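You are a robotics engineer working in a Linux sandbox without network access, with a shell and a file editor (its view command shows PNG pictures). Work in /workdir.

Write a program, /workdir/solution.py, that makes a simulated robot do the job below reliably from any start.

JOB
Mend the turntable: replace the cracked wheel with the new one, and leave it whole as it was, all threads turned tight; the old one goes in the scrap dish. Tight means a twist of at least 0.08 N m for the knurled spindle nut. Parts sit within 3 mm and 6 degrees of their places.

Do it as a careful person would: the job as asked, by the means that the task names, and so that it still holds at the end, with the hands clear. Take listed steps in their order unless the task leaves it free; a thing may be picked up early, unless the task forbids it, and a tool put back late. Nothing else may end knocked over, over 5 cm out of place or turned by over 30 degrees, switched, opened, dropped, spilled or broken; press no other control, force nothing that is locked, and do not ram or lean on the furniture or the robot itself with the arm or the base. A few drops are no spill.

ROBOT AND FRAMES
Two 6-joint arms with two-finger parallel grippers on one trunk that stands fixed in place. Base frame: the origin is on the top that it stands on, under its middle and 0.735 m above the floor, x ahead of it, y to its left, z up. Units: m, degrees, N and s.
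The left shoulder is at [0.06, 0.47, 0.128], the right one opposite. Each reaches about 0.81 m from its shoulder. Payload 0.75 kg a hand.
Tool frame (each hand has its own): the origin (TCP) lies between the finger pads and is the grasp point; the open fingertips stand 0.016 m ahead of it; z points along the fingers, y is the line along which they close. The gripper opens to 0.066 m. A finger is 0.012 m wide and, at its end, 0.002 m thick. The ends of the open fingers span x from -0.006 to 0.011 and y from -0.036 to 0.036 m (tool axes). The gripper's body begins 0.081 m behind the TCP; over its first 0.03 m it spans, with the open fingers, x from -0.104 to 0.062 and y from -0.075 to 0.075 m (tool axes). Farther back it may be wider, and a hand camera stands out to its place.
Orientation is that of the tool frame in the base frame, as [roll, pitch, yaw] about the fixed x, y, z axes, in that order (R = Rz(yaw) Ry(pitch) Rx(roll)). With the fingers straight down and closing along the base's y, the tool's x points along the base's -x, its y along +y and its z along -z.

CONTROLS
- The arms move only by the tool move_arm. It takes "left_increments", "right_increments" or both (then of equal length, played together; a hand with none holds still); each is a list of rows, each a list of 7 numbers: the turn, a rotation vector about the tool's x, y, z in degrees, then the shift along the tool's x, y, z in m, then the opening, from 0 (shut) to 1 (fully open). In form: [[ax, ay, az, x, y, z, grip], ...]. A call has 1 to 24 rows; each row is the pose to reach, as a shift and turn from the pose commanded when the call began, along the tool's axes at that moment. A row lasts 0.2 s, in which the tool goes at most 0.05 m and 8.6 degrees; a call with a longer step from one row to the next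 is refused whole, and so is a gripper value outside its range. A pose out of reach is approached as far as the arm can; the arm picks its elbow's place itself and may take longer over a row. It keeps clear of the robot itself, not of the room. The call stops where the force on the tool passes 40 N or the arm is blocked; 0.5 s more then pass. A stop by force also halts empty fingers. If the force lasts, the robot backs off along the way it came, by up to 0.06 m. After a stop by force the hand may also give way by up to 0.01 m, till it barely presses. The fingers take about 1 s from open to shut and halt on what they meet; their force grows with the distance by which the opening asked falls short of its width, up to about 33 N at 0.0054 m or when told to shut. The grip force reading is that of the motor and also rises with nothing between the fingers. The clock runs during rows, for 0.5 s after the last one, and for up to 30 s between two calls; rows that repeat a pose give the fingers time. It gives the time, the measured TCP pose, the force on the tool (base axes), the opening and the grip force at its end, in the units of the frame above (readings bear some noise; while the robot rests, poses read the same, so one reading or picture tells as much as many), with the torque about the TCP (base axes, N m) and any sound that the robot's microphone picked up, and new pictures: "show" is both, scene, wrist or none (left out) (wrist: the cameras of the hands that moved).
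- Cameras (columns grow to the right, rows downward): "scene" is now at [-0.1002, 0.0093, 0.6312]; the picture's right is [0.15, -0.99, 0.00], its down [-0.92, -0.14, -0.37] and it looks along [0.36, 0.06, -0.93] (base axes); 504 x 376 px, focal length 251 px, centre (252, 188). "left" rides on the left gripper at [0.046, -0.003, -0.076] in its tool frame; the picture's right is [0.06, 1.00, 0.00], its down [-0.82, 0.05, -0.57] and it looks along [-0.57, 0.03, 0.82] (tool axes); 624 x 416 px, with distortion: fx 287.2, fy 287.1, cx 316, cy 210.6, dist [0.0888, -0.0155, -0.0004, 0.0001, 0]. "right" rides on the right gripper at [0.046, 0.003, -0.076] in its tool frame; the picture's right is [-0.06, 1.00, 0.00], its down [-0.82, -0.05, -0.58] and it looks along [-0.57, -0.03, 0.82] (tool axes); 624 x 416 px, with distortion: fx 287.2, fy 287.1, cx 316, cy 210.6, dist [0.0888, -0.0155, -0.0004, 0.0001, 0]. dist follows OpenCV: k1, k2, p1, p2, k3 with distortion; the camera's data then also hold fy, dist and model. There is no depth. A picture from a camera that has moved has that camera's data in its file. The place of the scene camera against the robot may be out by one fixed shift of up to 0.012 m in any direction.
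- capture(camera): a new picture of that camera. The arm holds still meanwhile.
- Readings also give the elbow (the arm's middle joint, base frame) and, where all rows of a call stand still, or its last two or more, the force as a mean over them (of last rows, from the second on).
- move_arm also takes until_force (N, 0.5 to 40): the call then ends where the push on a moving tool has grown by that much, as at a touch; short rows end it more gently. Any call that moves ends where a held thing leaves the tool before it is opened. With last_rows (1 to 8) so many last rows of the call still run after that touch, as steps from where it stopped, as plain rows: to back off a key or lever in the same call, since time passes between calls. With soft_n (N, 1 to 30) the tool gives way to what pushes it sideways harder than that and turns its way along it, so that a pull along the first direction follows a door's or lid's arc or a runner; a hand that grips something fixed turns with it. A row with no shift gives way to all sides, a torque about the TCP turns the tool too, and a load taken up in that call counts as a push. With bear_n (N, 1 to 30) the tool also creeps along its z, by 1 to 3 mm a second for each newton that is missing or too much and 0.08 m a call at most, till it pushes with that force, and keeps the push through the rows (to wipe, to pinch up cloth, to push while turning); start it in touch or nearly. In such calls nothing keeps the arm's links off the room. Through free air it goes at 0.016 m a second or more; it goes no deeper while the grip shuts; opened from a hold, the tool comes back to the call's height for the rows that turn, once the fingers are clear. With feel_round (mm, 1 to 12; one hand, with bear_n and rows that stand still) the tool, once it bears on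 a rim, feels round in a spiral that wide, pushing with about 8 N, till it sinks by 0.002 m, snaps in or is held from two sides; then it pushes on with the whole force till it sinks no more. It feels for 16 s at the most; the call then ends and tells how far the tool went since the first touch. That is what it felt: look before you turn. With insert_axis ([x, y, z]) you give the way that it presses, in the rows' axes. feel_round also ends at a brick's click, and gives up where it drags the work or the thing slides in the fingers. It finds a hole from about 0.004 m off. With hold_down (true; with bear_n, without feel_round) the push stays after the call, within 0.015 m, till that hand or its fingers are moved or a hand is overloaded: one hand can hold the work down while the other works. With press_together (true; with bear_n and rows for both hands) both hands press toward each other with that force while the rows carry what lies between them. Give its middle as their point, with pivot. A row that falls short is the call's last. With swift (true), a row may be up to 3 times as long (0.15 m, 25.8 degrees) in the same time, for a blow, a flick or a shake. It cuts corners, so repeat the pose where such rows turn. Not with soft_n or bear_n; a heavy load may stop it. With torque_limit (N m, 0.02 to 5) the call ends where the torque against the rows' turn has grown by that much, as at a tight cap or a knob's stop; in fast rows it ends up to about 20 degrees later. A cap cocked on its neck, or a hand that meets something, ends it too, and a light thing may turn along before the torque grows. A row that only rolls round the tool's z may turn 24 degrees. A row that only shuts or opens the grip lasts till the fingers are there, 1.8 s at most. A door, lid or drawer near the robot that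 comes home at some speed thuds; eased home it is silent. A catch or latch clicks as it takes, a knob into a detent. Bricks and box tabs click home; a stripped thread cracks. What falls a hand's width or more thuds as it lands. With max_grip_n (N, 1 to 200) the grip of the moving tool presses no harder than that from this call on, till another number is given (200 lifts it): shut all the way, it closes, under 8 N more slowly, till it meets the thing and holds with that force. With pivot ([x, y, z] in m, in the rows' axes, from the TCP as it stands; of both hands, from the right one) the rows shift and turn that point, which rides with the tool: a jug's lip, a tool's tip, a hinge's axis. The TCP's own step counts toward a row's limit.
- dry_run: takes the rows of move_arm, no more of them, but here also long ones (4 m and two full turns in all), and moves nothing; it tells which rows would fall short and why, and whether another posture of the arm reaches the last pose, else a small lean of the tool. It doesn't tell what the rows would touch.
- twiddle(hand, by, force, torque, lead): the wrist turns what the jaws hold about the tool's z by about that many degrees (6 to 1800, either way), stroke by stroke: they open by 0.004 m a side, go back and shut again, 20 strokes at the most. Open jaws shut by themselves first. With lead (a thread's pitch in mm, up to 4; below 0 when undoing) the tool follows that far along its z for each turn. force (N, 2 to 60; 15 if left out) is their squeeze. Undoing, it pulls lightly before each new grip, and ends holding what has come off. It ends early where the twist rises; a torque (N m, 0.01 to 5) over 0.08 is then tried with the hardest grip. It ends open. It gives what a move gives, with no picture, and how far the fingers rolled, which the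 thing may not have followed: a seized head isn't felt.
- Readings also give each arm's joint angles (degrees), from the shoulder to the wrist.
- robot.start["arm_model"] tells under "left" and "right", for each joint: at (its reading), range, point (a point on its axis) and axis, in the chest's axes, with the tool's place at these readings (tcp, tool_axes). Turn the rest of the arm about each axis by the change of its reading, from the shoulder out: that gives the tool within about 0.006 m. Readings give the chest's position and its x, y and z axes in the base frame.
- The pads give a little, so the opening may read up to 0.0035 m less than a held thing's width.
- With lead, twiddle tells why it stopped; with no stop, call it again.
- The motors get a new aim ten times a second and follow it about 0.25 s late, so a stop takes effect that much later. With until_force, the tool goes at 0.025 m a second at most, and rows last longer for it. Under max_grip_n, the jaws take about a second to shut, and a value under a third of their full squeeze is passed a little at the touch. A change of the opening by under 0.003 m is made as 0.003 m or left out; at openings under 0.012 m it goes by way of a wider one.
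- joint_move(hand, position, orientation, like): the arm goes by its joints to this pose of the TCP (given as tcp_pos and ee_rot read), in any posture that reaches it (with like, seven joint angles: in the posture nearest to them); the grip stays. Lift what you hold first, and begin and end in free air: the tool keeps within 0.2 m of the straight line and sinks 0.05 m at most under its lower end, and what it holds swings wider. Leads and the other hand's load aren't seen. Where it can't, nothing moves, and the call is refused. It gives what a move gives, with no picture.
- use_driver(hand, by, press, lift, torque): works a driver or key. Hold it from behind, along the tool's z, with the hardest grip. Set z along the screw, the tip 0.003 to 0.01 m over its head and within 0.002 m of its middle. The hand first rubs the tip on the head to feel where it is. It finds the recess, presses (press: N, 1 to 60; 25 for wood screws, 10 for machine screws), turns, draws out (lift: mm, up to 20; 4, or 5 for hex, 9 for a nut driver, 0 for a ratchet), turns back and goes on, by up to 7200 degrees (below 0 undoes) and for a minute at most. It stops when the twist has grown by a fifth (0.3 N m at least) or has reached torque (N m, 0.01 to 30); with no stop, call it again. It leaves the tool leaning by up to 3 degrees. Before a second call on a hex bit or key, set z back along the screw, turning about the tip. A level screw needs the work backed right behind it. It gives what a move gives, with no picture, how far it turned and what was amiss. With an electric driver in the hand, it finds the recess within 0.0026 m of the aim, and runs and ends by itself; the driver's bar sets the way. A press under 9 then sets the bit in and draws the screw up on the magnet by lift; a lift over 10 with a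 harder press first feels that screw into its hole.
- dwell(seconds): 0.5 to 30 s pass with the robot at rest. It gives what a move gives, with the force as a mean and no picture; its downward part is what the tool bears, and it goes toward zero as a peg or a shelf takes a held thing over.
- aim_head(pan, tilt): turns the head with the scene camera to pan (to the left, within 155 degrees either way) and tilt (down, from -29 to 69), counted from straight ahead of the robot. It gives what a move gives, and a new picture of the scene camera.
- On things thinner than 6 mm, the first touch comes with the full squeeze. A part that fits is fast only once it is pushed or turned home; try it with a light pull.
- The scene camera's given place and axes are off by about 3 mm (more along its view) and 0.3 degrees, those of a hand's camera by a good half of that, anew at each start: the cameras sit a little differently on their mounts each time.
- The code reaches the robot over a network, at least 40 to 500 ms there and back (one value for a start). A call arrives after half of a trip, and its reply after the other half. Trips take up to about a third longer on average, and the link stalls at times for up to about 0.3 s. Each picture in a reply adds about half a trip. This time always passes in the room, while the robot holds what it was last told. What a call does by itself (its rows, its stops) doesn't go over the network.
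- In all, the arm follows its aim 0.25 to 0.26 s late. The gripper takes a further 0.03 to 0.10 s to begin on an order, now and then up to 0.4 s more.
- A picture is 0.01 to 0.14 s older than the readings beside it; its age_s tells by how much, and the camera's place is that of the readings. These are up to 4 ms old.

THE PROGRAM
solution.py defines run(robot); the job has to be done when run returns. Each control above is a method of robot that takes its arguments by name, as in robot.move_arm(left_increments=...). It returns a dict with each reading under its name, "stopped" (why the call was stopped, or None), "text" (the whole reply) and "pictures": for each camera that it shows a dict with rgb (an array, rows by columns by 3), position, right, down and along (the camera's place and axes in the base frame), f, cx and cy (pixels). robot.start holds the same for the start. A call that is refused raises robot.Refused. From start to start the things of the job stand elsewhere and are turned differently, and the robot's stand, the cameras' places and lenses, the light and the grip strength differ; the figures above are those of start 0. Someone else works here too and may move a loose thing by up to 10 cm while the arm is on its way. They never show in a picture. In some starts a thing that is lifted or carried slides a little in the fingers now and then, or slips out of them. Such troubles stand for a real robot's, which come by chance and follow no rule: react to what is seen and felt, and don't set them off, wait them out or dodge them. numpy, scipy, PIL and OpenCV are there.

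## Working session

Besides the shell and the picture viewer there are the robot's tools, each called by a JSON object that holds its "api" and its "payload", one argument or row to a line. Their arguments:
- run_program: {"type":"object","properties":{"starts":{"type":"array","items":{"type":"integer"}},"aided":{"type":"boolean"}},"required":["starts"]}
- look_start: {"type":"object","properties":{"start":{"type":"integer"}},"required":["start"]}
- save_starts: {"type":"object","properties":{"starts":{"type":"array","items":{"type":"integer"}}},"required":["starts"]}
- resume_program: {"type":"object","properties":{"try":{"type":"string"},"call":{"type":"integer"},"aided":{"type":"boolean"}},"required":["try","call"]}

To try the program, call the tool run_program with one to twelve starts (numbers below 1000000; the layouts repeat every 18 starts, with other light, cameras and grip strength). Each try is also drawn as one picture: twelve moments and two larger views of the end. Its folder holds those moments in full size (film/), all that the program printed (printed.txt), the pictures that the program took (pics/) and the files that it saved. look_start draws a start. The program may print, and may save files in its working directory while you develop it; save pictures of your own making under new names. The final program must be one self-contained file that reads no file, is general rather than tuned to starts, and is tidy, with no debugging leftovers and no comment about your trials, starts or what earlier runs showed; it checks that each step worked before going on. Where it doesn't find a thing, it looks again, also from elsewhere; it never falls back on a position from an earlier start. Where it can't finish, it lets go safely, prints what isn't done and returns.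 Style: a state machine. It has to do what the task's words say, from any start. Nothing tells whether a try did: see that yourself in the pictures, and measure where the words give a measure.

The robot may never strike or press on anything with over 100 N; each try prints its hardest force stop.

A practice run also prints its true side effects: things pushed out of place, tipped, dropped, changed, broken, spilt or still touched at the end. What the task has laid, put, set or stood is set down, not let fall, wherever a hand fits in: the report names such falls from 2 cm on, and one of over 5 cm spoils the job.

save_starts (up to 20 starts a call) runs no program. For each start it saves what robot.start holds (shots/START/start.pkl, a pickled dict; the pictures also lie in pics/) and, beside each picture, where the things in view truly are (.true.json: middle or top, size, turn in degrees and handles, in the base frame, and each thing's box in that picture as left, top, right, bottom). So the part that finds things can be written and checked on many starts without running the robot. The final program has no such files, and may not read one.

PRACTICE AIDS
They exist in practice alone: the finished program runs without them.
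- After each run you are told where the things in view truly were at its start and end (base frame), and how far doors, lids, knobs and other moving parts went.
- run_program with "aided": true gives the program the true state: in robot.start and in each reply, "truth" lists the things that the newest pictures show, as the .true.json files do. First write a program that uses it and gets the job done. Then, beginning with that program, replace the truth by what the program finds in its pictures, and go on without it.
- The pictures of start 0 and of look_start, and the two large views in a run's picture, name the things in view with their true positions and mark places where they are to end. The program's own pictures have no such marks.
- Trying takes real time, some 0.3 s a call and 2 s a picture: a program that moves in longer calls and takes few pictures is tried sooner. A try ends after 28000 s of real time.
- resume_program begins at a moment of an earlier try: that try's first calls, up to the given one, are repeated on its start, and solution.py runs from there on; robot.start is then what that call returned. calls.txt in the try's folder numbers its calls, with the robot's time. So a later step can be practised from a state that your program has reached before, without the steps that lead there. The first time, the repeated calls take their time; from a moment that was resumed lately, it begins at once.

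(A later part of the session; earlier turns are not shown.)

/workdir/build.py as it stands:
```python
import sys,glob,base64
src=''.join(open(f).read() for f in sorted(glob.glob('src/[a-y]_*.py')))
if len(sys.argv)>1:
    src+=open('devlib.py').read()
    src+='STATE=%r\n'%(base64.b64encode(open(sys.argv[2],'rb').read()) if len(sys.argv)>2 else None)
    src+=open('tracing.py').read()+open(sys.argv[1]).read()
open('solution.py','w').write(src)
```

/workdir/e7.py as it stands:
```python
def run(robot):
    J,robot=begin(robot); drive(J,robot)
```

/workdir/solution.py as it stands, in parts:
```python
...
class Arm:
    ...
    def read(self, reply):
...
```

```bash
cd /workdir && cat src/b_vision.py src/e_job.py
```

```text
# ---------------------------------------------------------------- seeing

# What changes across an edge.  The tints are blurred, so they serve to tell things apart, not to measure.
LIGHT, ANY, YELLOW, RED = range(4)


class Shape:
    """The edges of a thing in its own frame, and the upright cylinders that may hide them."""

    def __init__(self):
        self.points, self.along, self.rising, self.facing = np.zeros((4, 0, 3))
        self.channel = np.zeros(0, int)
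        self.solids = []

    def add(self, points, along, rising, channel, facing=0.0):
        self.points = np.vstack([self.points, points])
        self.along = np.vstack([self.along, np.broadcast_to(along, points.shape)])
        self.rising = np.vstack([self.rising, np.broadcast_to(rising, points.shape)])
        self.facing = np.vstack([self.facing, np.broadcast_to(facing, points.shape)])
        self.channel = np.r_[self.channel, np.broadcast_to(channel, len(points))]
        return self

    def ring(self, radius, z, inward, channel=LIGHT, count=40, centre=(0, 0), half=0):
        """A level circle, across which the channel rises inward (1) or outward (-1).

        With half, only its side near the eye (1) or far from it (-1) counts."""
        angle = np.linspace(0, 2 * np.pi, count, endpoint=False)
        out = np.c_[np.cos(angle), np.sin(angle), 0 * angle]
        return self.add([*centre, z] + radius * out, np.cross([0, 0, 1], out), -inward * out, channel, half * out)

    def barrel(self, radius, bottom, top, inward, channel=LIGHT, count=40, centre=(0, 0)):
        """The outline of an upright cylinder."""
        self.ring(radius, top, inward, channel, count, centre, half=-1)
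        self.ring(radius, bottom, inward, channel, count, centre, half=1)
        return self.solid(radius - 1.5, bottom, top, centre)

    def line(self, start, end, rising, channel=LIGHT, count=30):
        start, span = np.array(start, float), np.subtract(end, start)
        share = (np.arange(count)[:, None] + 0.5) / count
        return self.add(start + share * span, span / length(span), np.array(rising, float), channel)

    def rectangle(self, x0, x1, y0, y1, z, inward, channel=LIGHT, count=30):
        for x, sign in ((x0, inward), (x1, -inward)):
            self.line([x, y0, z], [x, y1, z], [sign, 0, 0], channel, count)
        for y, sign in ((y0, inward), (y1, -inward)):
            self.line([x0, y, z], [x1, y, z], [0, sign, 0], channel, count)
        return self

    def solid(self, radius, bottom, top, centre=(0, 0)):
        self.solids.append((*centre, radius, bottom, top))
        return self

    def join(self, other, at=(0, 0, 0)):
        x, y, z = at
        self.solids += [(a + x, b + y, r, low + z, high + z) for a, b, r, low, high in other.solids]
        return self.add(other.points + at, other.along, other.rising, other.channel, other.facing)

    def seen_from(self, eye):
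        return (((eye - self.points) * self.facing).sum(1) >= 0) & ~self.covers(self.points, eye, margin=1)

    def covers(self, points, eye, margin=0.0):
        """Which of the points (in this shape's frame) its solids hide from the eye."""
        hidden = np.zeros(len(points), bool)
        ray = eye - points
        for x, y, radius, bottom, top in self.solids:
            ends = np.clip((np.array([[bottom], [top - 0.6]]) - points[:, 2]) / (ray[:, 2] + 1e-9), 0, 1)
            first, last = ends.min(0), ends.max(0)
            offset = points[:, :2] - [x, y]
            share = np.clip(-(offset * ray[:, :2]).sum(1) / ((ray[:, :2] ** 2).sum(1) + 1e-9), first, last)
            miss = np.linalg.norm(offset + share[:, None] * ray[:, :2], axis=1)
            hidden |= (miss < radius + margin) & (last > first)
        return hidden


# Corners of a finger in the tool frame, with y counted from its gripping face.
FINGER = np.array([[8.2, 0.14, 15.84], [-1.7, -0.19, 14.96], [-22.1, 5.56, -40], [14.8, 17.96, -20]])


def finger_shape(opening):
    shape = Shape()
    for side in (-1, 1):
        a, b, c, d = (FINGER + [0, opening / 2, 0]) * [1, side, 1]
        shape.line(a + 0.15 * (b - a), a + 0.85 * (b - a), [0, -side, 0], count=8)
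        shape.line(b + 0.05 * (c - b), c, [0, -side, 0], count=25)
        shape.line(a + 0.05 * (d - a), a + 0.8 * (d - a), [1, 0, 1], count=20)
    return shape


def hand_outline(opening):
    """Points on the outside of the fingers and the gripper's body, in the tool frame."""
    fingers = [(x, opening / 2 + y, z) for z, y, back, front in ((15, 3, -2, 8), (-2, 10, -9, 12), (-20, 18, -15, 15),
                                                                 (-40, 22, -22, 19)) for x in (back, front)]
    body = [(x, y, -81) for x in (-104, -20, 62) for y in (0, 40, 75)]
    return np.array([(x, side * y, z) for x, y, z in fingers + body for side in (-1, 1)])


def behind_fingers(points, opening, eye, margin=0.025):
    """Which of the points the fingers hide from the eye (all in the tool frame)."""
    def slopes(p):
        return np.c_[eye[0] - p[:, 0], p[:, 1] - eye[1]] / np.maximum(p[:, 2] - eye[2], 0.1)[:, None]

    down, across = slopes(points).T
    hidden = np.zeros(len(points), bool)
    for side in (-1, 1):
        a, b, c, d = (FINGER + [0, opening / 2, 0]) * [1, side, 1]
        edge = slopes(np.array([a, b, c, c + 0.4 * (c - b), d])) * [1, side]
        hidden |= ((side * across > np.interp(down, edge[:4, 0], edge[:4, 1]) - margin)
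                   & (down > np.interp(side * across, edge[[0, 4], 1], edge[[0, 4], 0]) - margin))
    return hidden & (np.abs(points[:, 1]) > opening / 2 + 1)


def camera_pose(picture):
    axes = np.array([picture["right"], picture["down"], picture["along"]]).T
    return frame(1000 * np.array(picture["position"]), Rotation.from_matrix(axes).as_matrix())


class View:
    """A picture with the pose of what carries its camera (tool) and the camera's mount on that."""

    def __init__(self, picture, tool, mount=np.eye(4), opening=None, load=None):
        self.picture, self.tool, self.mount, self.opening, self.load = picture, tool, mount, opening, load
        rgb = picture["rgb"].astype(np.float32)
        red, green, blue = np.moveaxis(rgb, 2, 0)
        self.size = np.array(rgb.shape[1::-1])
        tints = [np.maximum(tint, 0) / (rgb.max(2) + 20) + 0.1
                 for tint in (np.minimum(red, 1.25 * green) - blue, red - 1.6 * green)]
        self.colours, self.tints = rgb + 10, np.dstack(tints)

    def project(self, points, thing, tool=None):
        """Pixels of points given in the frame of a thing."""
        seen = carry(invert((self.tool if tool is None else tool) @ self.mount) @ thing, points)
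        flat = seen[..., :2] / np.maximum(seen[..., 2:], 1.0)
        spread = np.minimum((flat ** 2).sum(-1, keepdims=True), 2.5)
        k1, k2 = self.picture.get("dist", (0, 0))[:2]
        focal = [self.picture["f"], self.picture.get("fy", self.picture["f"])]
        return flat * (1 + k1 * spread + k2 * spread ** 2) * focal + [self.picture["cx"], self.picture["cy"]]

    def shows(self, points, thing, tool=None):
        """Which of the points lie in the picture, clear of the fingers and of what they hold."""
        tool = self.tool if tool is None else tool
        pixels = self.project(points, thing, tool)
        clear = ((pixels > 3) & (pixels < self.size - 4)).all(1)
        in_tool, eye = carry(invert(tool) @ thing, points), self.mount[:3, 3]
        if self.opening is not None:
            clear &= ~behind_fingers(in_tool, self.opening, eye)
        if self.load is not None:
            shape, held = self.load
            clear &= ~shape.covers(carry(invert(held), in_tool), carry(invert(held), eye), margin=3)
        return clear

    def eye(self, thing, tool=None):
        return (invert(thing) @ (self.tool if tool is None else tool) @ self.mount)[:3, 3]

    def sample(self, pixels, channel):
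        """Three values at each of the pixels (points, any, 2): the colour, or the point's own channel."""
        colours, tints = (cv2.remap(image, pixels.astype(np.float32), None, cv2.INTER_LINEAR,
                                    borderMode=cv2.BORDER_REPLICATE) for image in (self.colours, self.tints))
        return np.choose(channel[:, None, None], [colours[..., 1:2], colours, tints[..., :1], tints[..., 1:]])

    @staticmethod
    def rise(change, channel):
        return np.where(channel[:, None] == ANY, np.sqrt((change ** 2).mean(2)), change[..., 0])

    def scan(self, shape, thing, radius, step, shifts=None):
        """Slide the shape about, on its level or by the given shifts; return the best pose and its score (up to 1)."""
        shifts = disc(radius, step) if shifts is None else shifts
        keep = shape.seen_from(self.eye(thing))
        if not keep.any():
            return thing, 0.0
        points = carry(thing, shape.points[keep])[:, None] + shifts
        across = (step * shape.rising[keep] @ thing[:3, :3].T)[:, None]
        high, low = (self.sample(self.project(points + side, np.eye(4)), shape.channel[keep])
                     for side in (across, -across))
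        votes = np.tanh(5 * self.rise((high - low) / (high + low), shape.channel[keep]))
        shown = self.shows(points.reshape(-1, 3), np.eye(4)).reshape(votes.shape)
        scores = (votes * shown).sum(0) / np.maximum(shown.sum(0), 0.6 * len(votes))
        best = scores.argmax()
        return shifted(thing, *shifts[best]), float(scores[best])

    def edges(self, shape, thing, tool, reach):
        """Seek each visible edge point within reach pixels across its edge."""
        keep = np.flatnonzero(self.shows(shape.points, thing, tool) & shape.seen_from(self.eye(thing, tool))
                              & (shape.channel <= ANY))
        if not len(keep):
            return keep, np.zeros((0, 2)), np.zeros((0, 2)), 0
        points, channel = shape.points[keep], shape.channel[keep]
        pixels = self.project(points, thing, tool)
        along = self.project(points + 0.1 * shape.along[keep], thing, tool) - pixels
        along /= np.linalg.norm(along, axis=1, keepdims=True) + 1e-12
        normal = along[:, ::-1] * [1, -1]
        rising = self.project(points + 0.1 * shape.rising[keep], thing, tool) - pixels
        normal *= np.sign((rising * normal).sum(1, keepdims=True))
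        steps = np.arange(-reach - 1.5, reach + 1.6, 0.5)
        line = pixels[:, None] + steps[:, None] * normal[:, None]
        values = sum(self.sample(line + k * along[:, None], channel) for k in (-1, 0, 1)) / 3
        high, low, steps = values[:, 4:], values[:, :-4], steps[2:-2]
        slope, contrast = self.rise(high - low, channel), self.rise((high - low) / (high + low), channel)
        peak = np.zeros(slope.shape, bool)
        peak[:, 1:-1] = (slope[:, 1:-1] >= slope[:, :-2]) & (slope[:, 1:-1] > slope[:, 2:])
        best = np.where(peak, contrast * np.exp(-0.6 * (steps / reach) ** 2), 0).argmax(1).clip(1, len(steps) - 2)
        row = np.arange(len(best))
        before, top, after = slope[row, best - 1], slope[row, best], slope[row, best + 1]
        offset = steps[best] + 0.25 * (before - after) / np.minimum(before - 2 * top + after, -1e-6)
        found = peak[row, best] & (contrast[row, best] > 0.06)
        return keep[found], (pixels + offset[:, None] * normal)[found], normal[found], len(keep)

    def fit(self, shape, thing, prior, reaches, start=None):
        """Nudges of the tool and the thing (12 numbers) that lay the shape on its edges in the picture.

        Returns them, their covariance and the share of the visible edge points that agree."""
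        change = np.zeros(12) if start is None else np.array(start, float)
        belief = invert(prior)
        known, share = belief, 0.0

        def poses(x):
            return nudge(thing, x[6:]), nudge(self.tool, x[:6])

        for reach in reaches:
            found, pixels, normal, visible = self.edges(shape, *poses(change), reach)
            points = shape.points[found]
            if len(points) < 8:
                return change, prior, 0.0

            def misses(x):
                return ((self.project(points, *poses(x)) - pixels) * normal).sum(1)

            miss = misses(change)
            jacobian = np.array([misses(change + 0.01 * unit) - miss for unit in np.eye(12)]).T / 0.01
            step = np.zeros(12)
            for width in (0.5, 0.3, 0.2, 0.15, 0.15):
                weight = 4 / (1 + ((miss + jacobian @ step) / max(width * reach, 0.4)) ** 2) ** 2
                known = belief + jacobian.T @ (weight[:, None] * jacobian)
                step = -np.linalg.solve(known, jacobian.T @ (weight * miss) + belief @ change)
            change = change + step
            share = (np.abs(misses(change)) < 0.7).sum() / max(visible, min(0.2 * len(shape.points), 40))
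        return change, invert(known), share


def disc(radius, step):
    """Level shifts on a grid that fills a circle."""
    grid = np.arange(-(radius // step), radius // step + 1) * step
    return np.array([[x, y, 0] for x in grid for y in grid if np.hypot(x, y) <= radius], float)


def spread(*sigmas):
    return np.diag(np.square(sigmas, dtype=float))


FIXED = spread(*[1e-3] * 6)


def fit_mount(picture, tool, opening):
    """The camera's true place on its hand, from where the fingers show in its picture."""
    mount = invert(tool) @ camera_pose(picture)
    prior = block_diag(spread(1.7, 1.7, 1.7, 0.18, 0.18, 0.18), FIXED)
    change, _, share = View(picture, mount).fit(finger_shape(opening), np.eye(4), prior, (22, 14, 8, 4, 2))
    return nudge(mount, change[:6]), share


# ---------------------------------------------------------------- finding

RESTING = spread(6, 6, 0.8, 0.2, 0.2, 0.01)
ASKEW = spread(8, 8, 8, 8, 8, 0.01)
TILTED = 6.0


class Bench:
    """Where things are, and the looking that keeps this up to date."""

    def __init__(self, robot):
        self.robot = robot
        self.right, self.left = Arm(robot, "right"), Arm(robot, "left")
        self.survey = Survey([self.right, self.left])
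        self.parts = make_parts()
        self.weight, self.nut, self.platter, self.clip, self.old, self.new = self.parts
        self.new.seated = False
        self.dish = None

    def on_deck(self, u, v, z):
        return self.survey.deck @ frame([u, v, z])

    def place_of(self, part):
        return self.on_deck(*part.seat) if part.seated else part.pose

    def lying(self, but):
        """The parts that lie about at known places, but for one."""
        return [part for part in self.parts
                if not (part is but or part.seated or part.lost or part in (self.right.load, self.left.load))]

    def deck_shape(self):
        shape = plate_shape()
        if self.platter.seated:
            shape.join(self.platter.shape, self.platter.seat)
            if self.weight.seated:
                return shape.join(self.weight.shape, self.weight.seat)
            return shape.solid(11, HUB, HUB + 18) if self.nut.seated else shape
        shape.join(drive_shape())
        for part in (self.clip, self.old, self.new):
            if part.seated:
                shape.solid(part.radius, part.seat[2], part.seat[2] + part.height, PIN)
        return shape

    def resting_places(self, part, points):
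        """The points (x, y) at each height where the part could be resting there."""
        u, v, _ = carry(invert(self.survey.deck), points).T
        on_plinth = (np.abs(u - 35) < 138) & (np.abs(v) < 103)
        level = np.where(on_plinth, PLATE, 0.0)
        for other in self.parts:
            if other in self.lying(part) or other.seated and other is not part:
                foot = self.place_of(other)[:3, 3]
                for radius, top in ((86, MAT), (19, 40)) if other is self.platter else ((other.radius, other.height),):
                    over = np.linalg.norm(points[:, :2] - foot[:2], axis=1) < radius
                    level[over] = np.maximum(level[over], foot[2] + top)
        places = np.c_[points[:, :2], level]
        spares = places[(level == 0) & (points[:, 1] > 40)]
        return np.vstack([places, spares + [0, 0, 4], spares + [0, 0, 12]])

    def clearance(self, pose, opening, part=None):
        """The least room between a hand and what stands about, other than the part that it is after."""
        fixed = [(u, v, 8, PLATE) for u in range(-97, 170, 12) for v in (-97, 97)]
        fixed += [(u, v, 8, PLATE) for u in (-97, 167) for v in range(-97, 100, 12)]
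        fixed += [(135, v, 6, 108) for v in range(-40, 100, 8)] + [(118, -65, 14, 100), (135, 62, 14, 108)]
        fixed += [(0, 0, 88, 88), (0, 0, 19, 118)] if self.platter.seated else [(0, 0, 13, 106), (*PIN, 8, 79)]
        rows = [(*self.on_deck(u, v, 0)[:2, 3], radius, top) for u, v, radius, top in fixed]
        rows += [(*other.pose[:2, 3], other.radius, other.pose[2, 3] + other.height) for other in self.lying(part)]
        rows += [(60, y, radius, top) for y in (-470, 470) for radius, top in ((108, 90), (85, 300))]
        rows = np.array(rows + [(0, 0, 60, 170), (-10, 0, 45, 600)])
        points = carry(pose, hand_outline(opening))[:, None]
        beside = np.linalg.norm(points[..., :2] - rows[:, :2], axis=2) - rows[:, 2]
        return np.maximum(beside, points[..., 2] - rows[:, 3]).min()

    def scene_view(self):
        picture = self.robot.capture(camera="scene")["pictures"]["scene"]
        return View(picture, camera_pose(picture))

    def find_deck(self, view):
        record = Shape().ring(85, 87, -1, count=30).ring(26, 117, 1, count=10)
        centre = view.scan(record, upright([200, -50, 0]), 360, 6)[0][:3, 3]
        outline = plate_shape(12).solid(88, 60, 87)
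        turned = max((view.scan(outline, upright(centre, yaw), 4, 4) for yaw in range(0, 360, 3)), key=lambda s: s[1])
        deck = upright(centre, yaw_of(turned[0]))
        prior = block_diag(spread(0.1, 0.1, 7, 0.3, 0.3, 0.3), spread(10, 10, 0.01, 0.01, 0.01, 4))
        change, _, share = view.fit(self.deck_shape(), deck, prior, (5, 3, 2))
        self.survey.place_deck(upright(deck[:3, 3] + change[6:9], yaw_of(deck) + change[11]), 6, 1)
        return share > 0.5

    def find_dish(self, view, guess, radius):
        """The likeliest pose of the red dish's floor within the radius of the guess, and its score."""
        outline = Shape().rectangle(-55, 55, -50, 50, 14, 1, RED, 10)
        rough, _ = view.scan(Shape().ring(54, 10, 1, RED, 24), guess, radius, 12)
        return max((view.scan(outline, upright(rough[:3, 3], yaw), 36, 4) for yaw in range(0, 180, 6)),
                   key=lambda found: found[1])

    def dish_is_there(self, view):
        """Whether the floor is red all round the dish's middle."""
        points = disc(32, 4)
        pixels = view.project(points[view.shows(points, self.dish)], self.dish)
        return len(pixels) > 10 and (view.sample(pixels[:, None], np.full(len(pixels), RED)) > 0.25).mean() > 0.9

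    def look(self, arm):
        """A picture of the hand's camera; over the turntable it also tells where the hand truly is."""
        view = arm.view()
        u, v, z = (invert(self.survey.deck) @ view.tool)[:3, 3]
        if arm.load is self.platter or not (-110 < u < 240 and abs(v) < 120 and z > PLATE):
            return view
        shape = self.deck_shape()
        if not self.survey.fit(arm, view, shape) and view.shows(shape.points, self.survey.deck).mean() > 0.35:
            for radius, step in ((20, 3), (120, 5)):
                found, _ = view.scan(shape, self.survey.deck, radius, step)
                if self.survey.fit(arm, view, shape, moved=gap(self.survey.deck, found)):
                    break
        return view

    def match(self, view, part, guess, radius, seated=False):
        """The best pose of the upright part within the radius of the guess, and how good it is (1 or more passes)."""
        step = max(1.5, part.radius / 20, length(view.eye(guess)) / 130)
        shifts = disc(radius, step)
        if not seated:
            shifts = self.resting_places(part, shifts + guess[:3, 3]) - guess[:3, 3]
        found, score = view.scan(part.shape, guess if seated else upright(guess[:3, 3]), radius, step, shifts)
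        prior = RESTING + spread(0, 0, 3 * (found[1, 3] > 40 and found[2, 3] < 20), 0, 0, 0)
        change, _, share = view.fit(part.shape, found, block_diag(FIXED, prior), (6, 3, 2))
        return nudge(found, change[6:]), min(score / 0.45, (score + share) / 1.05)

    def match_askew(self, view, part, guess, radius):
        """Like match, for a part that may have fallen and leans on something."""
        step = max(2, part.radius / 15, length(view.eye(guess)) / 100)
        places = self.resting_places(part, disc(radius, step) + guess[:3, 3])
        tilts = [[0, 0, 0]] + [turn([0, 0, heading]) @ [0, tilt, 0] for tilt in (15, 30, 45, 60)
                               for heading in range(0, 360, 30 if tilt > 15 else 45)]
        scans = []
        for tilt in tilts:
            centre = guess[:3, 3] * [1, 1, 0] + [0, 0, 2 + part.radius * np.sin(np.radians(length(tilt)))]
            scans.append(view.scan(part.shape, frame(centre, turn(tilt)), radius, step, places - centre * [1, 1, 0]))
        fits = []
        for found, score in sorted(scans, key=lambda scan: -scan[1])[:6]:
            change, _, share = view.fit(part.shape, found, block_diag(FIXED, ASKEW), (10, 6, 4, 3, 2))
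            fits.append((nudge(found, change[6:]), min(score / 0.45, share / 0.6)))
        return max(fits, key=lambda fit: fit[1])

    def spot(self, view, part, guess, radius, seated=False, askew=False):
        """The part's pose within the radius of the guess, or None; with askew, it need not lie flat."""
        found, quality = self.match(view, part, guess, radius, seated)
        if askew and (quality < 1 or tilt_of(guess) > TILTED):
            found, quality = self.match_askew(view, part, guess, radius)
        return found if quality >= 1 else None

    def sightings(self, view, part, centre, radius):
        """Places about the centre that look like the part, the likeliest first."""
        found = [self.match(view, part, upright(centre + shift), 36) for shift in disc(radius, 50)]
        if max(quality for _, quality in found) < 1.3:
            found.append(self.match_askew(view, part, upright(centre), 90))
        taken = [other.pose for other in self.lying(part)]
        for place, quality in sorted(found, key=lambda sighting: -sighting[1])[:6]:
            if quality >= 1 and all(length((place - other)[:2, 3]) > 20 for other in taken):
                taken.append(place)
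                yield place

    def see_load(self, arm, view):
        """Measure how the load lies in the fingers, where it may have slid or turned."""
        part = arm.load
        if abs(arm.width - part.width) > 4:
            raise Trouble(f"the {part.name} has left the fingers")
        bare = View(view.picture, np.eye(4), arm.mount, arm.width)

        def fit(tilt, x, z):
            prior = block_diag(FIXED, spread(3, 0.7, 3, min(tilt, 1), tilt, 0.01))
            change, _, share = bare.fit(part.shape, part.held, prior, (5, 3, 2), [0] * 6 + [x, 0, z, 0, 0, 0])
            return share - 0.01 * length(change[6:]), change[6:]

        share, change = max((fit(4, x, z) for x in (0, -2, 2) for z in (0, 4, 8)), key=lambda found: found[0])
        level = fit(0.2, change[0], change[2])
        if level[0] > share - 0.08:
            share, change = level
        if share < 0.35:
            raise Trouble(f"the {part.name} does not sit well in the fingers")
        part.held = nudge(part.held, change)

    def see_nut(self, view):
        """Measure how high the nut stands on the spindle; false if it does not show there."""
        shifts = np.array([[0, 0, rise] for rise in np.arange(-1, THREAD + 3)])
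        found, _ = view.scan(self.nut.shape, self.on_deck(0, 0, HUB), 0, 1.0, shifts)
        prior = block_diag(FIXED, spread(0.3, 0.3, 3, 0.2, 0.2, 0.01))
        change, _, share = view.fit(self.nut.shape, found, prior, (6, 3, 2))
        if share > 0.45:
            self.nut.seat[2] = found[2, 3] + change[8]
        return share > 0.45
```

```bash
cd /workdir && cat devlib.py tracing.py e12.py e13.py e16.py nutlog.sh; cat dv.py | head -60
```

```text
# ======== development only
import re, pickle, base64, sys, traceback
np.set_printoptions(precision=2,suppress=True,linewidth=200)
class Spy:
    def __init__(s,robot,n0=0): s.r=robot; s.start=robot.start; s.Refused=robot.Refused; s.n=n0; s.last=robot.start; s.log=[]
    def __getattr__(s,k):
        if k.startswith('__'): raise AttributeError(k)
        f=getattr(s.r,k)
        def g(**kw):
            r=f(**kw); s.n+=1; s.last={**s.last,**r}; s.sound=[l for l in r.get('text','').split('\n') if re.search('heard',l)]; return r
        return g
    def __reduce__(s): return (int,(0,))
def true(robot,*names):
    for t in robot.last.get('truth') or []:
        if any(n in t['name'] for n in names) and 'centre' in t: print('   TRUE',t['name'],t['centre'],t['size'],'yaw',t['yaw'],'tilt',t['tilt'],t['foot_top_z'])
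def say(arm,tag='',goal=None):
    T=arm.pose
    print('#%d %.0fs'%(arm.robot.n,arm.robot.last['time_s']),tag,arm.name[0],'p',T[:3,3],'yaw %.1f'%yaw_of(T),'z',np.degrees(T[:2,2]),'w %.1f'%arm.width,'F',arm.force,'Tz',arm.torque[2],*(['miss',gap(goal,T)[:3]] if goal is not None else []))
VIEWS=[]
def keep(view,tag=''):
    VIEWS.append((tag,view.picture,view.tool.copy(),view.mount,view.opening))
def dumpviews(): pickle.dump(VIEWS,open('views.pkl','wb'))
def module():
    import types; m=types.ModuleType(__name__); m.__dict__.update(globals()); sys.modules[__name__]=m
def unstash(robot):
    module(); obj,n=pickle.loads(base64.b64decode(STATE)); return obj,Spy(robot,n)
def stash(obj,robot):
    module()
    pickle.dump((obj,robot.n),open('state%03d.pkl'%robot.n,'wb')); print('stash',robot.n)
LAST={}; CALLS=[]
import builtins
LOG=open('log.txt','w')
def print(*a,**k):
    builtins.print(*a,**k,file=LOG,flush=True)
    if a and str(a[0]).startswith(('TROUBLE','DONE','GIVE','TURN')): builtins.print(*a)
def wrap(cls,name,after):
    f=getattr(cls,name)
    def g(self,*a,**k):
        try: r=f(self,*a,**k)
        except Trouble as e:
            if name in('see_load','play'): after(self,'TROUBLE',*a)
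            raise
        after(self,r,*a); return r
    setattr(cls,name,g)
wrap(View,'fit',lambda v,r,*a:LAST.update(share=r[2],change=r[0],best=max(r[2],LAST.get('best',0))))
wrap(View,'scan',lambda v,r,*a:LAST.update(score=r[1]))
wrap(Survey,'fit',lambda s,r,*a:LAST.update(deck=LAST.get('deck',[])+[(LAST['share'],LAST['change'])]))
def _look(J,v,arm):
    keep(v,J.state); VIEWS[-1]+=(J.survey.deck.copy(),arm.name,J.robot.n,arm.joints.copy(),arm.aim.copy(),arm.load and arm.load.held,arm.load and arm.load.name)
    fits=LAST.pop('deck',[]); LAST['best']=0
    print('  #%d v%d %s'%(J.robot.n,len(VIEWS)-1,arm.name[0]),*(['/'.join('%.2f'%f[0] for f in fits),np.round(fits[-1][1][:6],1),'deck',np.round(J.survey.deck[:2,3],1)] if fits else []),*(['TRIM',arm.trim] if abs(arm.trim).max()>1 else []))
def rel(J,T): return np.round((invert(J.survey.deck)@T)[:3,3],1)
def _spot(J,r,view,part,*a):
    CALLS.append(('spot',len(VIEWS)-1,part.name,a,r))
    print('     spot',part.name,'%.2f %.2f'%(LAST['score'],LAST['share']),None if r is None else (np.round(r[:3,3],1).tolist(),rel(J,r).tolist()),*(['TILT %.0f'%tilt_of(r)] if r is not None and tilt_of(r)>3 else []))
def _load(J,r,arm,view): print('     load',arm.load.name,'%.2f'%LAST['share'],np.round(LAST['change'][6:11],1),'at',np.round(arm.load.held[:3,3],1))
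def _play(A,r,aims):
    who=sys._getframe(2); names=[]
    while who and len(names)<6: names.append(who.f_code.co_name); who=who.f_back
    if VERBOSE or r=='TROUBLE' or 'hold_plinth' in names and A.force[2]>21 or 'lift' in names and A.load.name=='axle clip' and A.load.seated or 'press_clip' in names and A.force[2]>10: say(A,'     '+str(r or ''))
    elif 'tighten_nut' in names[:3] and 'roll' in names[:2] or 'nut_is_tight' in names[:3]: print(' [%.0f %.2f%s]'%(A.joints[5],A.torque[2],' STOP' if r else ''),end='')
    if VERBOSE==2: print('        j',A.joints,'lag',A.joints-A.aim,'trim',A.trim)
    if A.robot.sound: print('     SOUND #%d'%A.robot.n,A.robot.sound,'Fz %.0f'%A.force[2])
VERBOSE=False
wrap(Bench,'look',_look); wrap(Bench,'spot',_spot); wrap(Bench,'see_load',_load); wrap(Arm,'play',_play)
wrap(Bench,'see_nut',lambda J,r,v:print('     rise %.2f %.2f %.2f'%(J.nut.seat[2]-HUB,LAST['score'],LAST['share'])))
wrap(Bench,'find_dish',lambda J,r,*a:print('     dish',r[0][:3,3],'%.0f %.2f'%(yaw_of(r[0]),r[1])))
wrap(Bench,'dish_is_there',lambda J,r,*a:print('     red',r))
wrap(Worker,'lower',lambda J,r,arm,*a:print('     lowered %.1f'%r,arm.force))
wrap(Worker,'slide_on',lambda J,r,arm,*a:print('     on #%d'%J.robot.n,gap(r,arm.pose)[:3],arm.force))
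wrap(Worker,'close_on',lambda J,r,arm,*a:print('     width %.1f #%d yaw %.0f'%(arm.width,J.robot.n,yaw_of(arm.pose)),'lean %.0f'%np.degrees(np.arccos(-arm.pose[2,2])),'grip',J.robot.last[arm.name+'_grasp_force']))
def begin(robot):
    if STATE:
        J,robot=unstash(robot); J.robot=J.right.robot=J.left.robot=robot
        for p,q in zip(J.parts,make_parts()): p.__dict__.update({k:v for k,v in q.__dict__.items() if k not in('pose','seated','held','lost','seat')})
    else:
        robot=Spy(robot); J=Job(robot); J.state='survey_table'
    return J,robot
def drive(J,robot,until=None):
    fails=0
    try:
        while J.state!=until and J.state:
            try:
                if fails: J.recover()
                if fails in (2,4): J.set_loads_aside()
                print('==',J.state,'%.0fs'%robot.last['time_s'],end=' '); stash(J,robot)
                J.state=getattr(J,J.state)(); fails=0
            except (Trouble,robot.Refused) as e:
                print('TROUBLE #%d'%robot.n,J.state,str(e)[:130]); fails+=1
                if fails>4: print('GIVE UP'); return
        stash(J,robot); print('DONE')
    finally: dumpviews(); pickle.dump(CALLS,open('calls.pkl','wb'))
wrap(Bench,'match_askew',lambda J,r,*a:print('     askew %.2f'%r[1],np.round(r[0][:3,3]),'tilt %.0f'%tilt_of(r[0])))
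def run(robot):
    J,robot=begin(robot); rng=np.random.default_rng(int(abs(robot.start['right_tcp_pos'][0])*1e4)+int(robot.start['pictures']['scene']['rgb'].sum())%1000); done=set()
    def jolt():
        a=rng.uniform(0,6.28); return rng.uniform(50,100)*np.array([np.cos(a),np.sin(a)])
    def hook(name,fn):
        f=getattr(Job,name)
        def g(self):
            if name not in done: done.add(name); d=jolt(); fn(d); print('TURN jolt',name,np.round(d))
            return f(self)
        setattr(Job,name,g)
    def part(p):
        def fn(d): p.pose=shifted(p.pose,*d)
        return fn
    def dish(d): J.dish=shifted(J.dish,*d)
    def deck(d): J.survey.deck=nudge(J.survey.deck,np.r_[d,0,0,0,4])
    for n,fn in (('remove_weight',deck),('scrap_old_wheel',dish),('fetch_new_wheel',part(J.new)),('fit_platter',part(J.platter)),('start_nut',part(J.nut)),('fit_weight',part(J.weight))): hook(n,fn)
    drive(J,robot)

def run(robot):
    J,robot=begin(robot); rng=np.random.default_rng(int(abs(robot.start['right_tcp_pos'][0])*1e4)+int(robot.start['pictures']['scene']['rgb'].sum())%1000); done=set()
    plain=Worker.put
    def valid(part,p):
        u,v,_=carry(invert(J.survey.deck),p); r=part.radius
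        if any(length(p[:2]-o.pose[:2,3])<r+o.radius+12 for o in J.lying(part)): return False
        if p[2]>30:
            return -90+r<u<110-r and abs(v)<92-r and np.hypot(u,v)>r+25 and np.hypot(u-PIN[0],v-PIN[1])>r+30 and np.hypot(u-MOTOR[0],v-MOTOR[1])>r+22 and (part is not J.clip or np.hypot(u-RELAY[0],v-RELAY[1])>60)
        return (-65<p[0]<300 and p[1]>-560 and np.hypot(p[0]-60,p[1]+470)>r+100 and np.hypot(*p[:2])>r+75 and (abs(u-35)>138+r+10 or abs(v)>103+r+10)
                and (part is not J.weight or np.hypot(p[0]+5,p[1]+195)>50) and (part is J.platter or np.hypot(p[0]-265,p[1]+470)>150))
    def put(self,arm,place):
        part=arm.load
        if part.name in done or place is self.dish: return plain(self,arm,place)
        done.add(part.name)
        for _ in range(300):
            a=rng.uniform(0,6.28); d=rng.uniform(45,100)*np.array([np.cos(a),np.sin(a),0])
            if valid(part,place[:3,3]+d): break
        else: d=np.zeros(3)
        print('TURN moved',part.name,np.round(d[:2]),'to',np.round(place[:2,3]+d[:2]))
        plain(self,arm,shifted(place,*d)); PENDING[part.name]=d
    Worker.put=put
    PENDING={}
    loc=Worker.locate
    def locate(self,arm,part,lean=0):
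        if part.name in PENDING: part.pose=shifted(part.pose,*-PENDING.pop(part.name))
        return loc(self,arm,part,lean)
    Worker.locate=locate
    drive(J,robot)

def run(robot):
    J,robot=begin(robot); drive(J,robot,until=UNTIL)
UNTIL='remove_platter'
for r in "$@"; do echo "=== $r"; sed -n '/== start_nut/,/== fit_weight/p' $r/log.txt | sed 's/#[0-9]* v[0-9]* r.*//' | grep -v 'spot\|width\|^ *$' | awk '/rise/{printf "r%s ",$2;next} /load/{printf "L%s ",$4;next} {print}' | cut -c1-220; done
"""offline helpers"""
import sys,pickle,json,glob
exec(''.join(open(f).read() for f in sorted(glob.glob('/workdir/src/[a-y]_*.py'))))
from mont import mont
np.set_printoptions(precision=2,suppress=True,linewidth=200)
def readpose(r,h): return frame(1000*np.array(r[h+'_tcp_pos']),Rotation.from_euler('xyz',r[h+'_ee_rot'],degrees=True).as_matrix())
def overlay(view,shape,thing,tool=None,gamma=0.7,scale=1,crop=None):
    im=(255*(view.picture['rgb'][...,::-1]/255.)**gamma).astype(np.uint8)
    k=view.shows(shape.points,thing,tool)&shape.seen_from(view.eye(thing,tool))
    uv=view.project(shape.points[k],thing,tool)
    if crop:
        c=view.project(shape.points.mean(0),thing,tool); im=cv2.getRectSubPix(im,(crop,crop),tuple(np.round(c)+0.5*(1-crop%2))); uv=uv-(np.round(c)+0.5*(1-crop%2)-(crop-1)/2)
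    im=cv2.resize(im,None,fx=scale,fy=scale,interpolation=cv2.INTER_CUBIC)
    for u in (uv+.5)*scale-.5: cv2.circle(im,tuple(np.int32(np.round(u*16))),14,(0,0,255),-1,cv2.LINE_AA,4)
    return im
PAL=[(0,0,220),(0,150,0),(220,0,0),(0,160,220),(180,0,180),(160,160,0),(0,0,0),(120,120,120),(0,80,140),(140,80,0)]
def plot(x,y,c=0,title='',w=230,h=170):
    x,y=np.asarray(x,float),np.asarray(y,float); im=np.full((h,w,3),255,np.uint8); c=np.broadcast_to(c,len(x))
    for a,b,k in zip(x,y,c): cv2.circle(im,(int(8+(a-x.min())/(np.ptp(x)+1e-9)*(w-16)),int(h-16-(b-y.min())/(np.ptp(y)+1e-9)*(h-32))),2,PAL[int(k)%10],-1)
    cv2.putText(im,'%s y %.2f..%.2f'%(title,y.min(),y.max()),(2,11),0,.4,(0,0,0)); cv2.putText(im,'x %.2f..%.2f'%(x.min(),x.max()),(2,h-3),0,.4,(0,0,0)); cv2.rectangle(im,(0,0),(w-1,h-1),(0,0,0)); return im
def views(run):
    out=[]
    for v in pickle.load(open(f'runs/{run}/views.pkl','rb')):
        w=View(v[1],v[2],v[3],v[4]); w.tag=v[0]; w.deck=v[5] if len(v)>5 else None; out.append(w)
    return out
def crop(v,T,X,size=160,scale=3,marks=None,gamma=.75):
    c=np.round(v.project(np.array(X,float),T)); im=(255*(v.picture['rgb'][...,::-1]/255.)**gamma).astype(np.uint8)
    im=cv2.resize(cv2.getRectSubPix(im,(size+1,size+1),tuple(c)),None,fx=scale,fy=scale,interpolation=cv2.INTER_CUBIC)
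    if marks is not None:
        for u in (v.project(marks,T)-c+size/2+.5)*scale-.5: cv2.circle(im,tuple(np.int32(np.round(u*16))),16,(0,0,255),-1,cv2.LINE_AA,4)
    return im
def ringfit(vs,x0,inward,ch=LIGHT,solids=(),reaches=(6,3,2,2),free=(0,1,2,3),name=''):
    from scipy.optimize import least_squares
    x=np.array(x0,float); free=list(free)
    for reach in reaches:
        M=[]
        for v in vs:
            s=Shape().ring(x[3],x[2],inward,ch,60,x[:2]); s.solids=list(solids)
            P,px,n,vis=v.edges(s,v.deck,v.tool,reach); M.append((v,(P-x[:3])/x[3],px,n))
        def f(y):
            z=x.copy(); z[free]=y
            return np.concatenate([((v.project(z[:3]+z[3]*d,v.deck)-px)*n).sum(1) for v,d,px,n in M])
        r=least_squares(f,x[free],loss='cauchy',f_scale=max(.25,reach/8)); x[free]=r.x
    print(name,x,'n',len(r.fun),'med %.2f'%np.median(abs(r.fun))); return x
def ortho(v,T,z,x0,x1,y0,y1,res,gamma=.75):
    xs=np.arange(x0,x1,res); ys=np.arange(y1,y0,-res)
    X=np.stack(np.broadcast_arrays(xs[None,:],ys[:,None],z),-1); uv=v.project(X,T).astype(np.float32)
    return (255*(cv2.remap(v.picture['rgb'][...,::-1].copy(),uv,None,cv2.INTER_LINEAR)/255.)**gamma).astype(np.uint8)

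def bundle(items,g,sig,reaches=(8,5,3,2,2),vs=(3,3,3,1,1,1),quiet=False):
    """items: (view, builder(g)); view.deck = frame of the shape. refines g (dict) and view.tool"""
    names=list(sig); g=dict(g); g0=dict(g); Pi=np.diag(1/np.square(vs))
    for reach in reaches:
        H=np.diag([1/sig[n]**2 for n in names]); b=H@[g[n]-g0[n] for n in names]; back=[]; res=[]
        for v,build in items:
            s=build(g); x,C,sh=v.fit(s,v.deck,block_diag(spread(*vs),FIXED),(reach,)); v.tool=nudge(v.tool,x[:6]); v.share=sh
            k,px,n,vis=v.edges(s,v.deck,v.tool,reach)
            f=lambda P,T:((v.project(P[k],v.deck,T)-px)*n).sum(1)
            r=f(s.points,v.tool); A=np.array([f(s.points,nudge(v.tool,.01*u))-r for u in np.eye(6)]).T/.01
            G=np.array([f(build({**g,m:g[m]+.01}).points,v.tool)-r for m in names]).T/.01
```

```bash
cd /workdir && python3 build.py e7.py && python3 -c "import ast;ast.parse(open('solution.py').read())" && wc -l solution.py
```

```text
1500 solution.py
```

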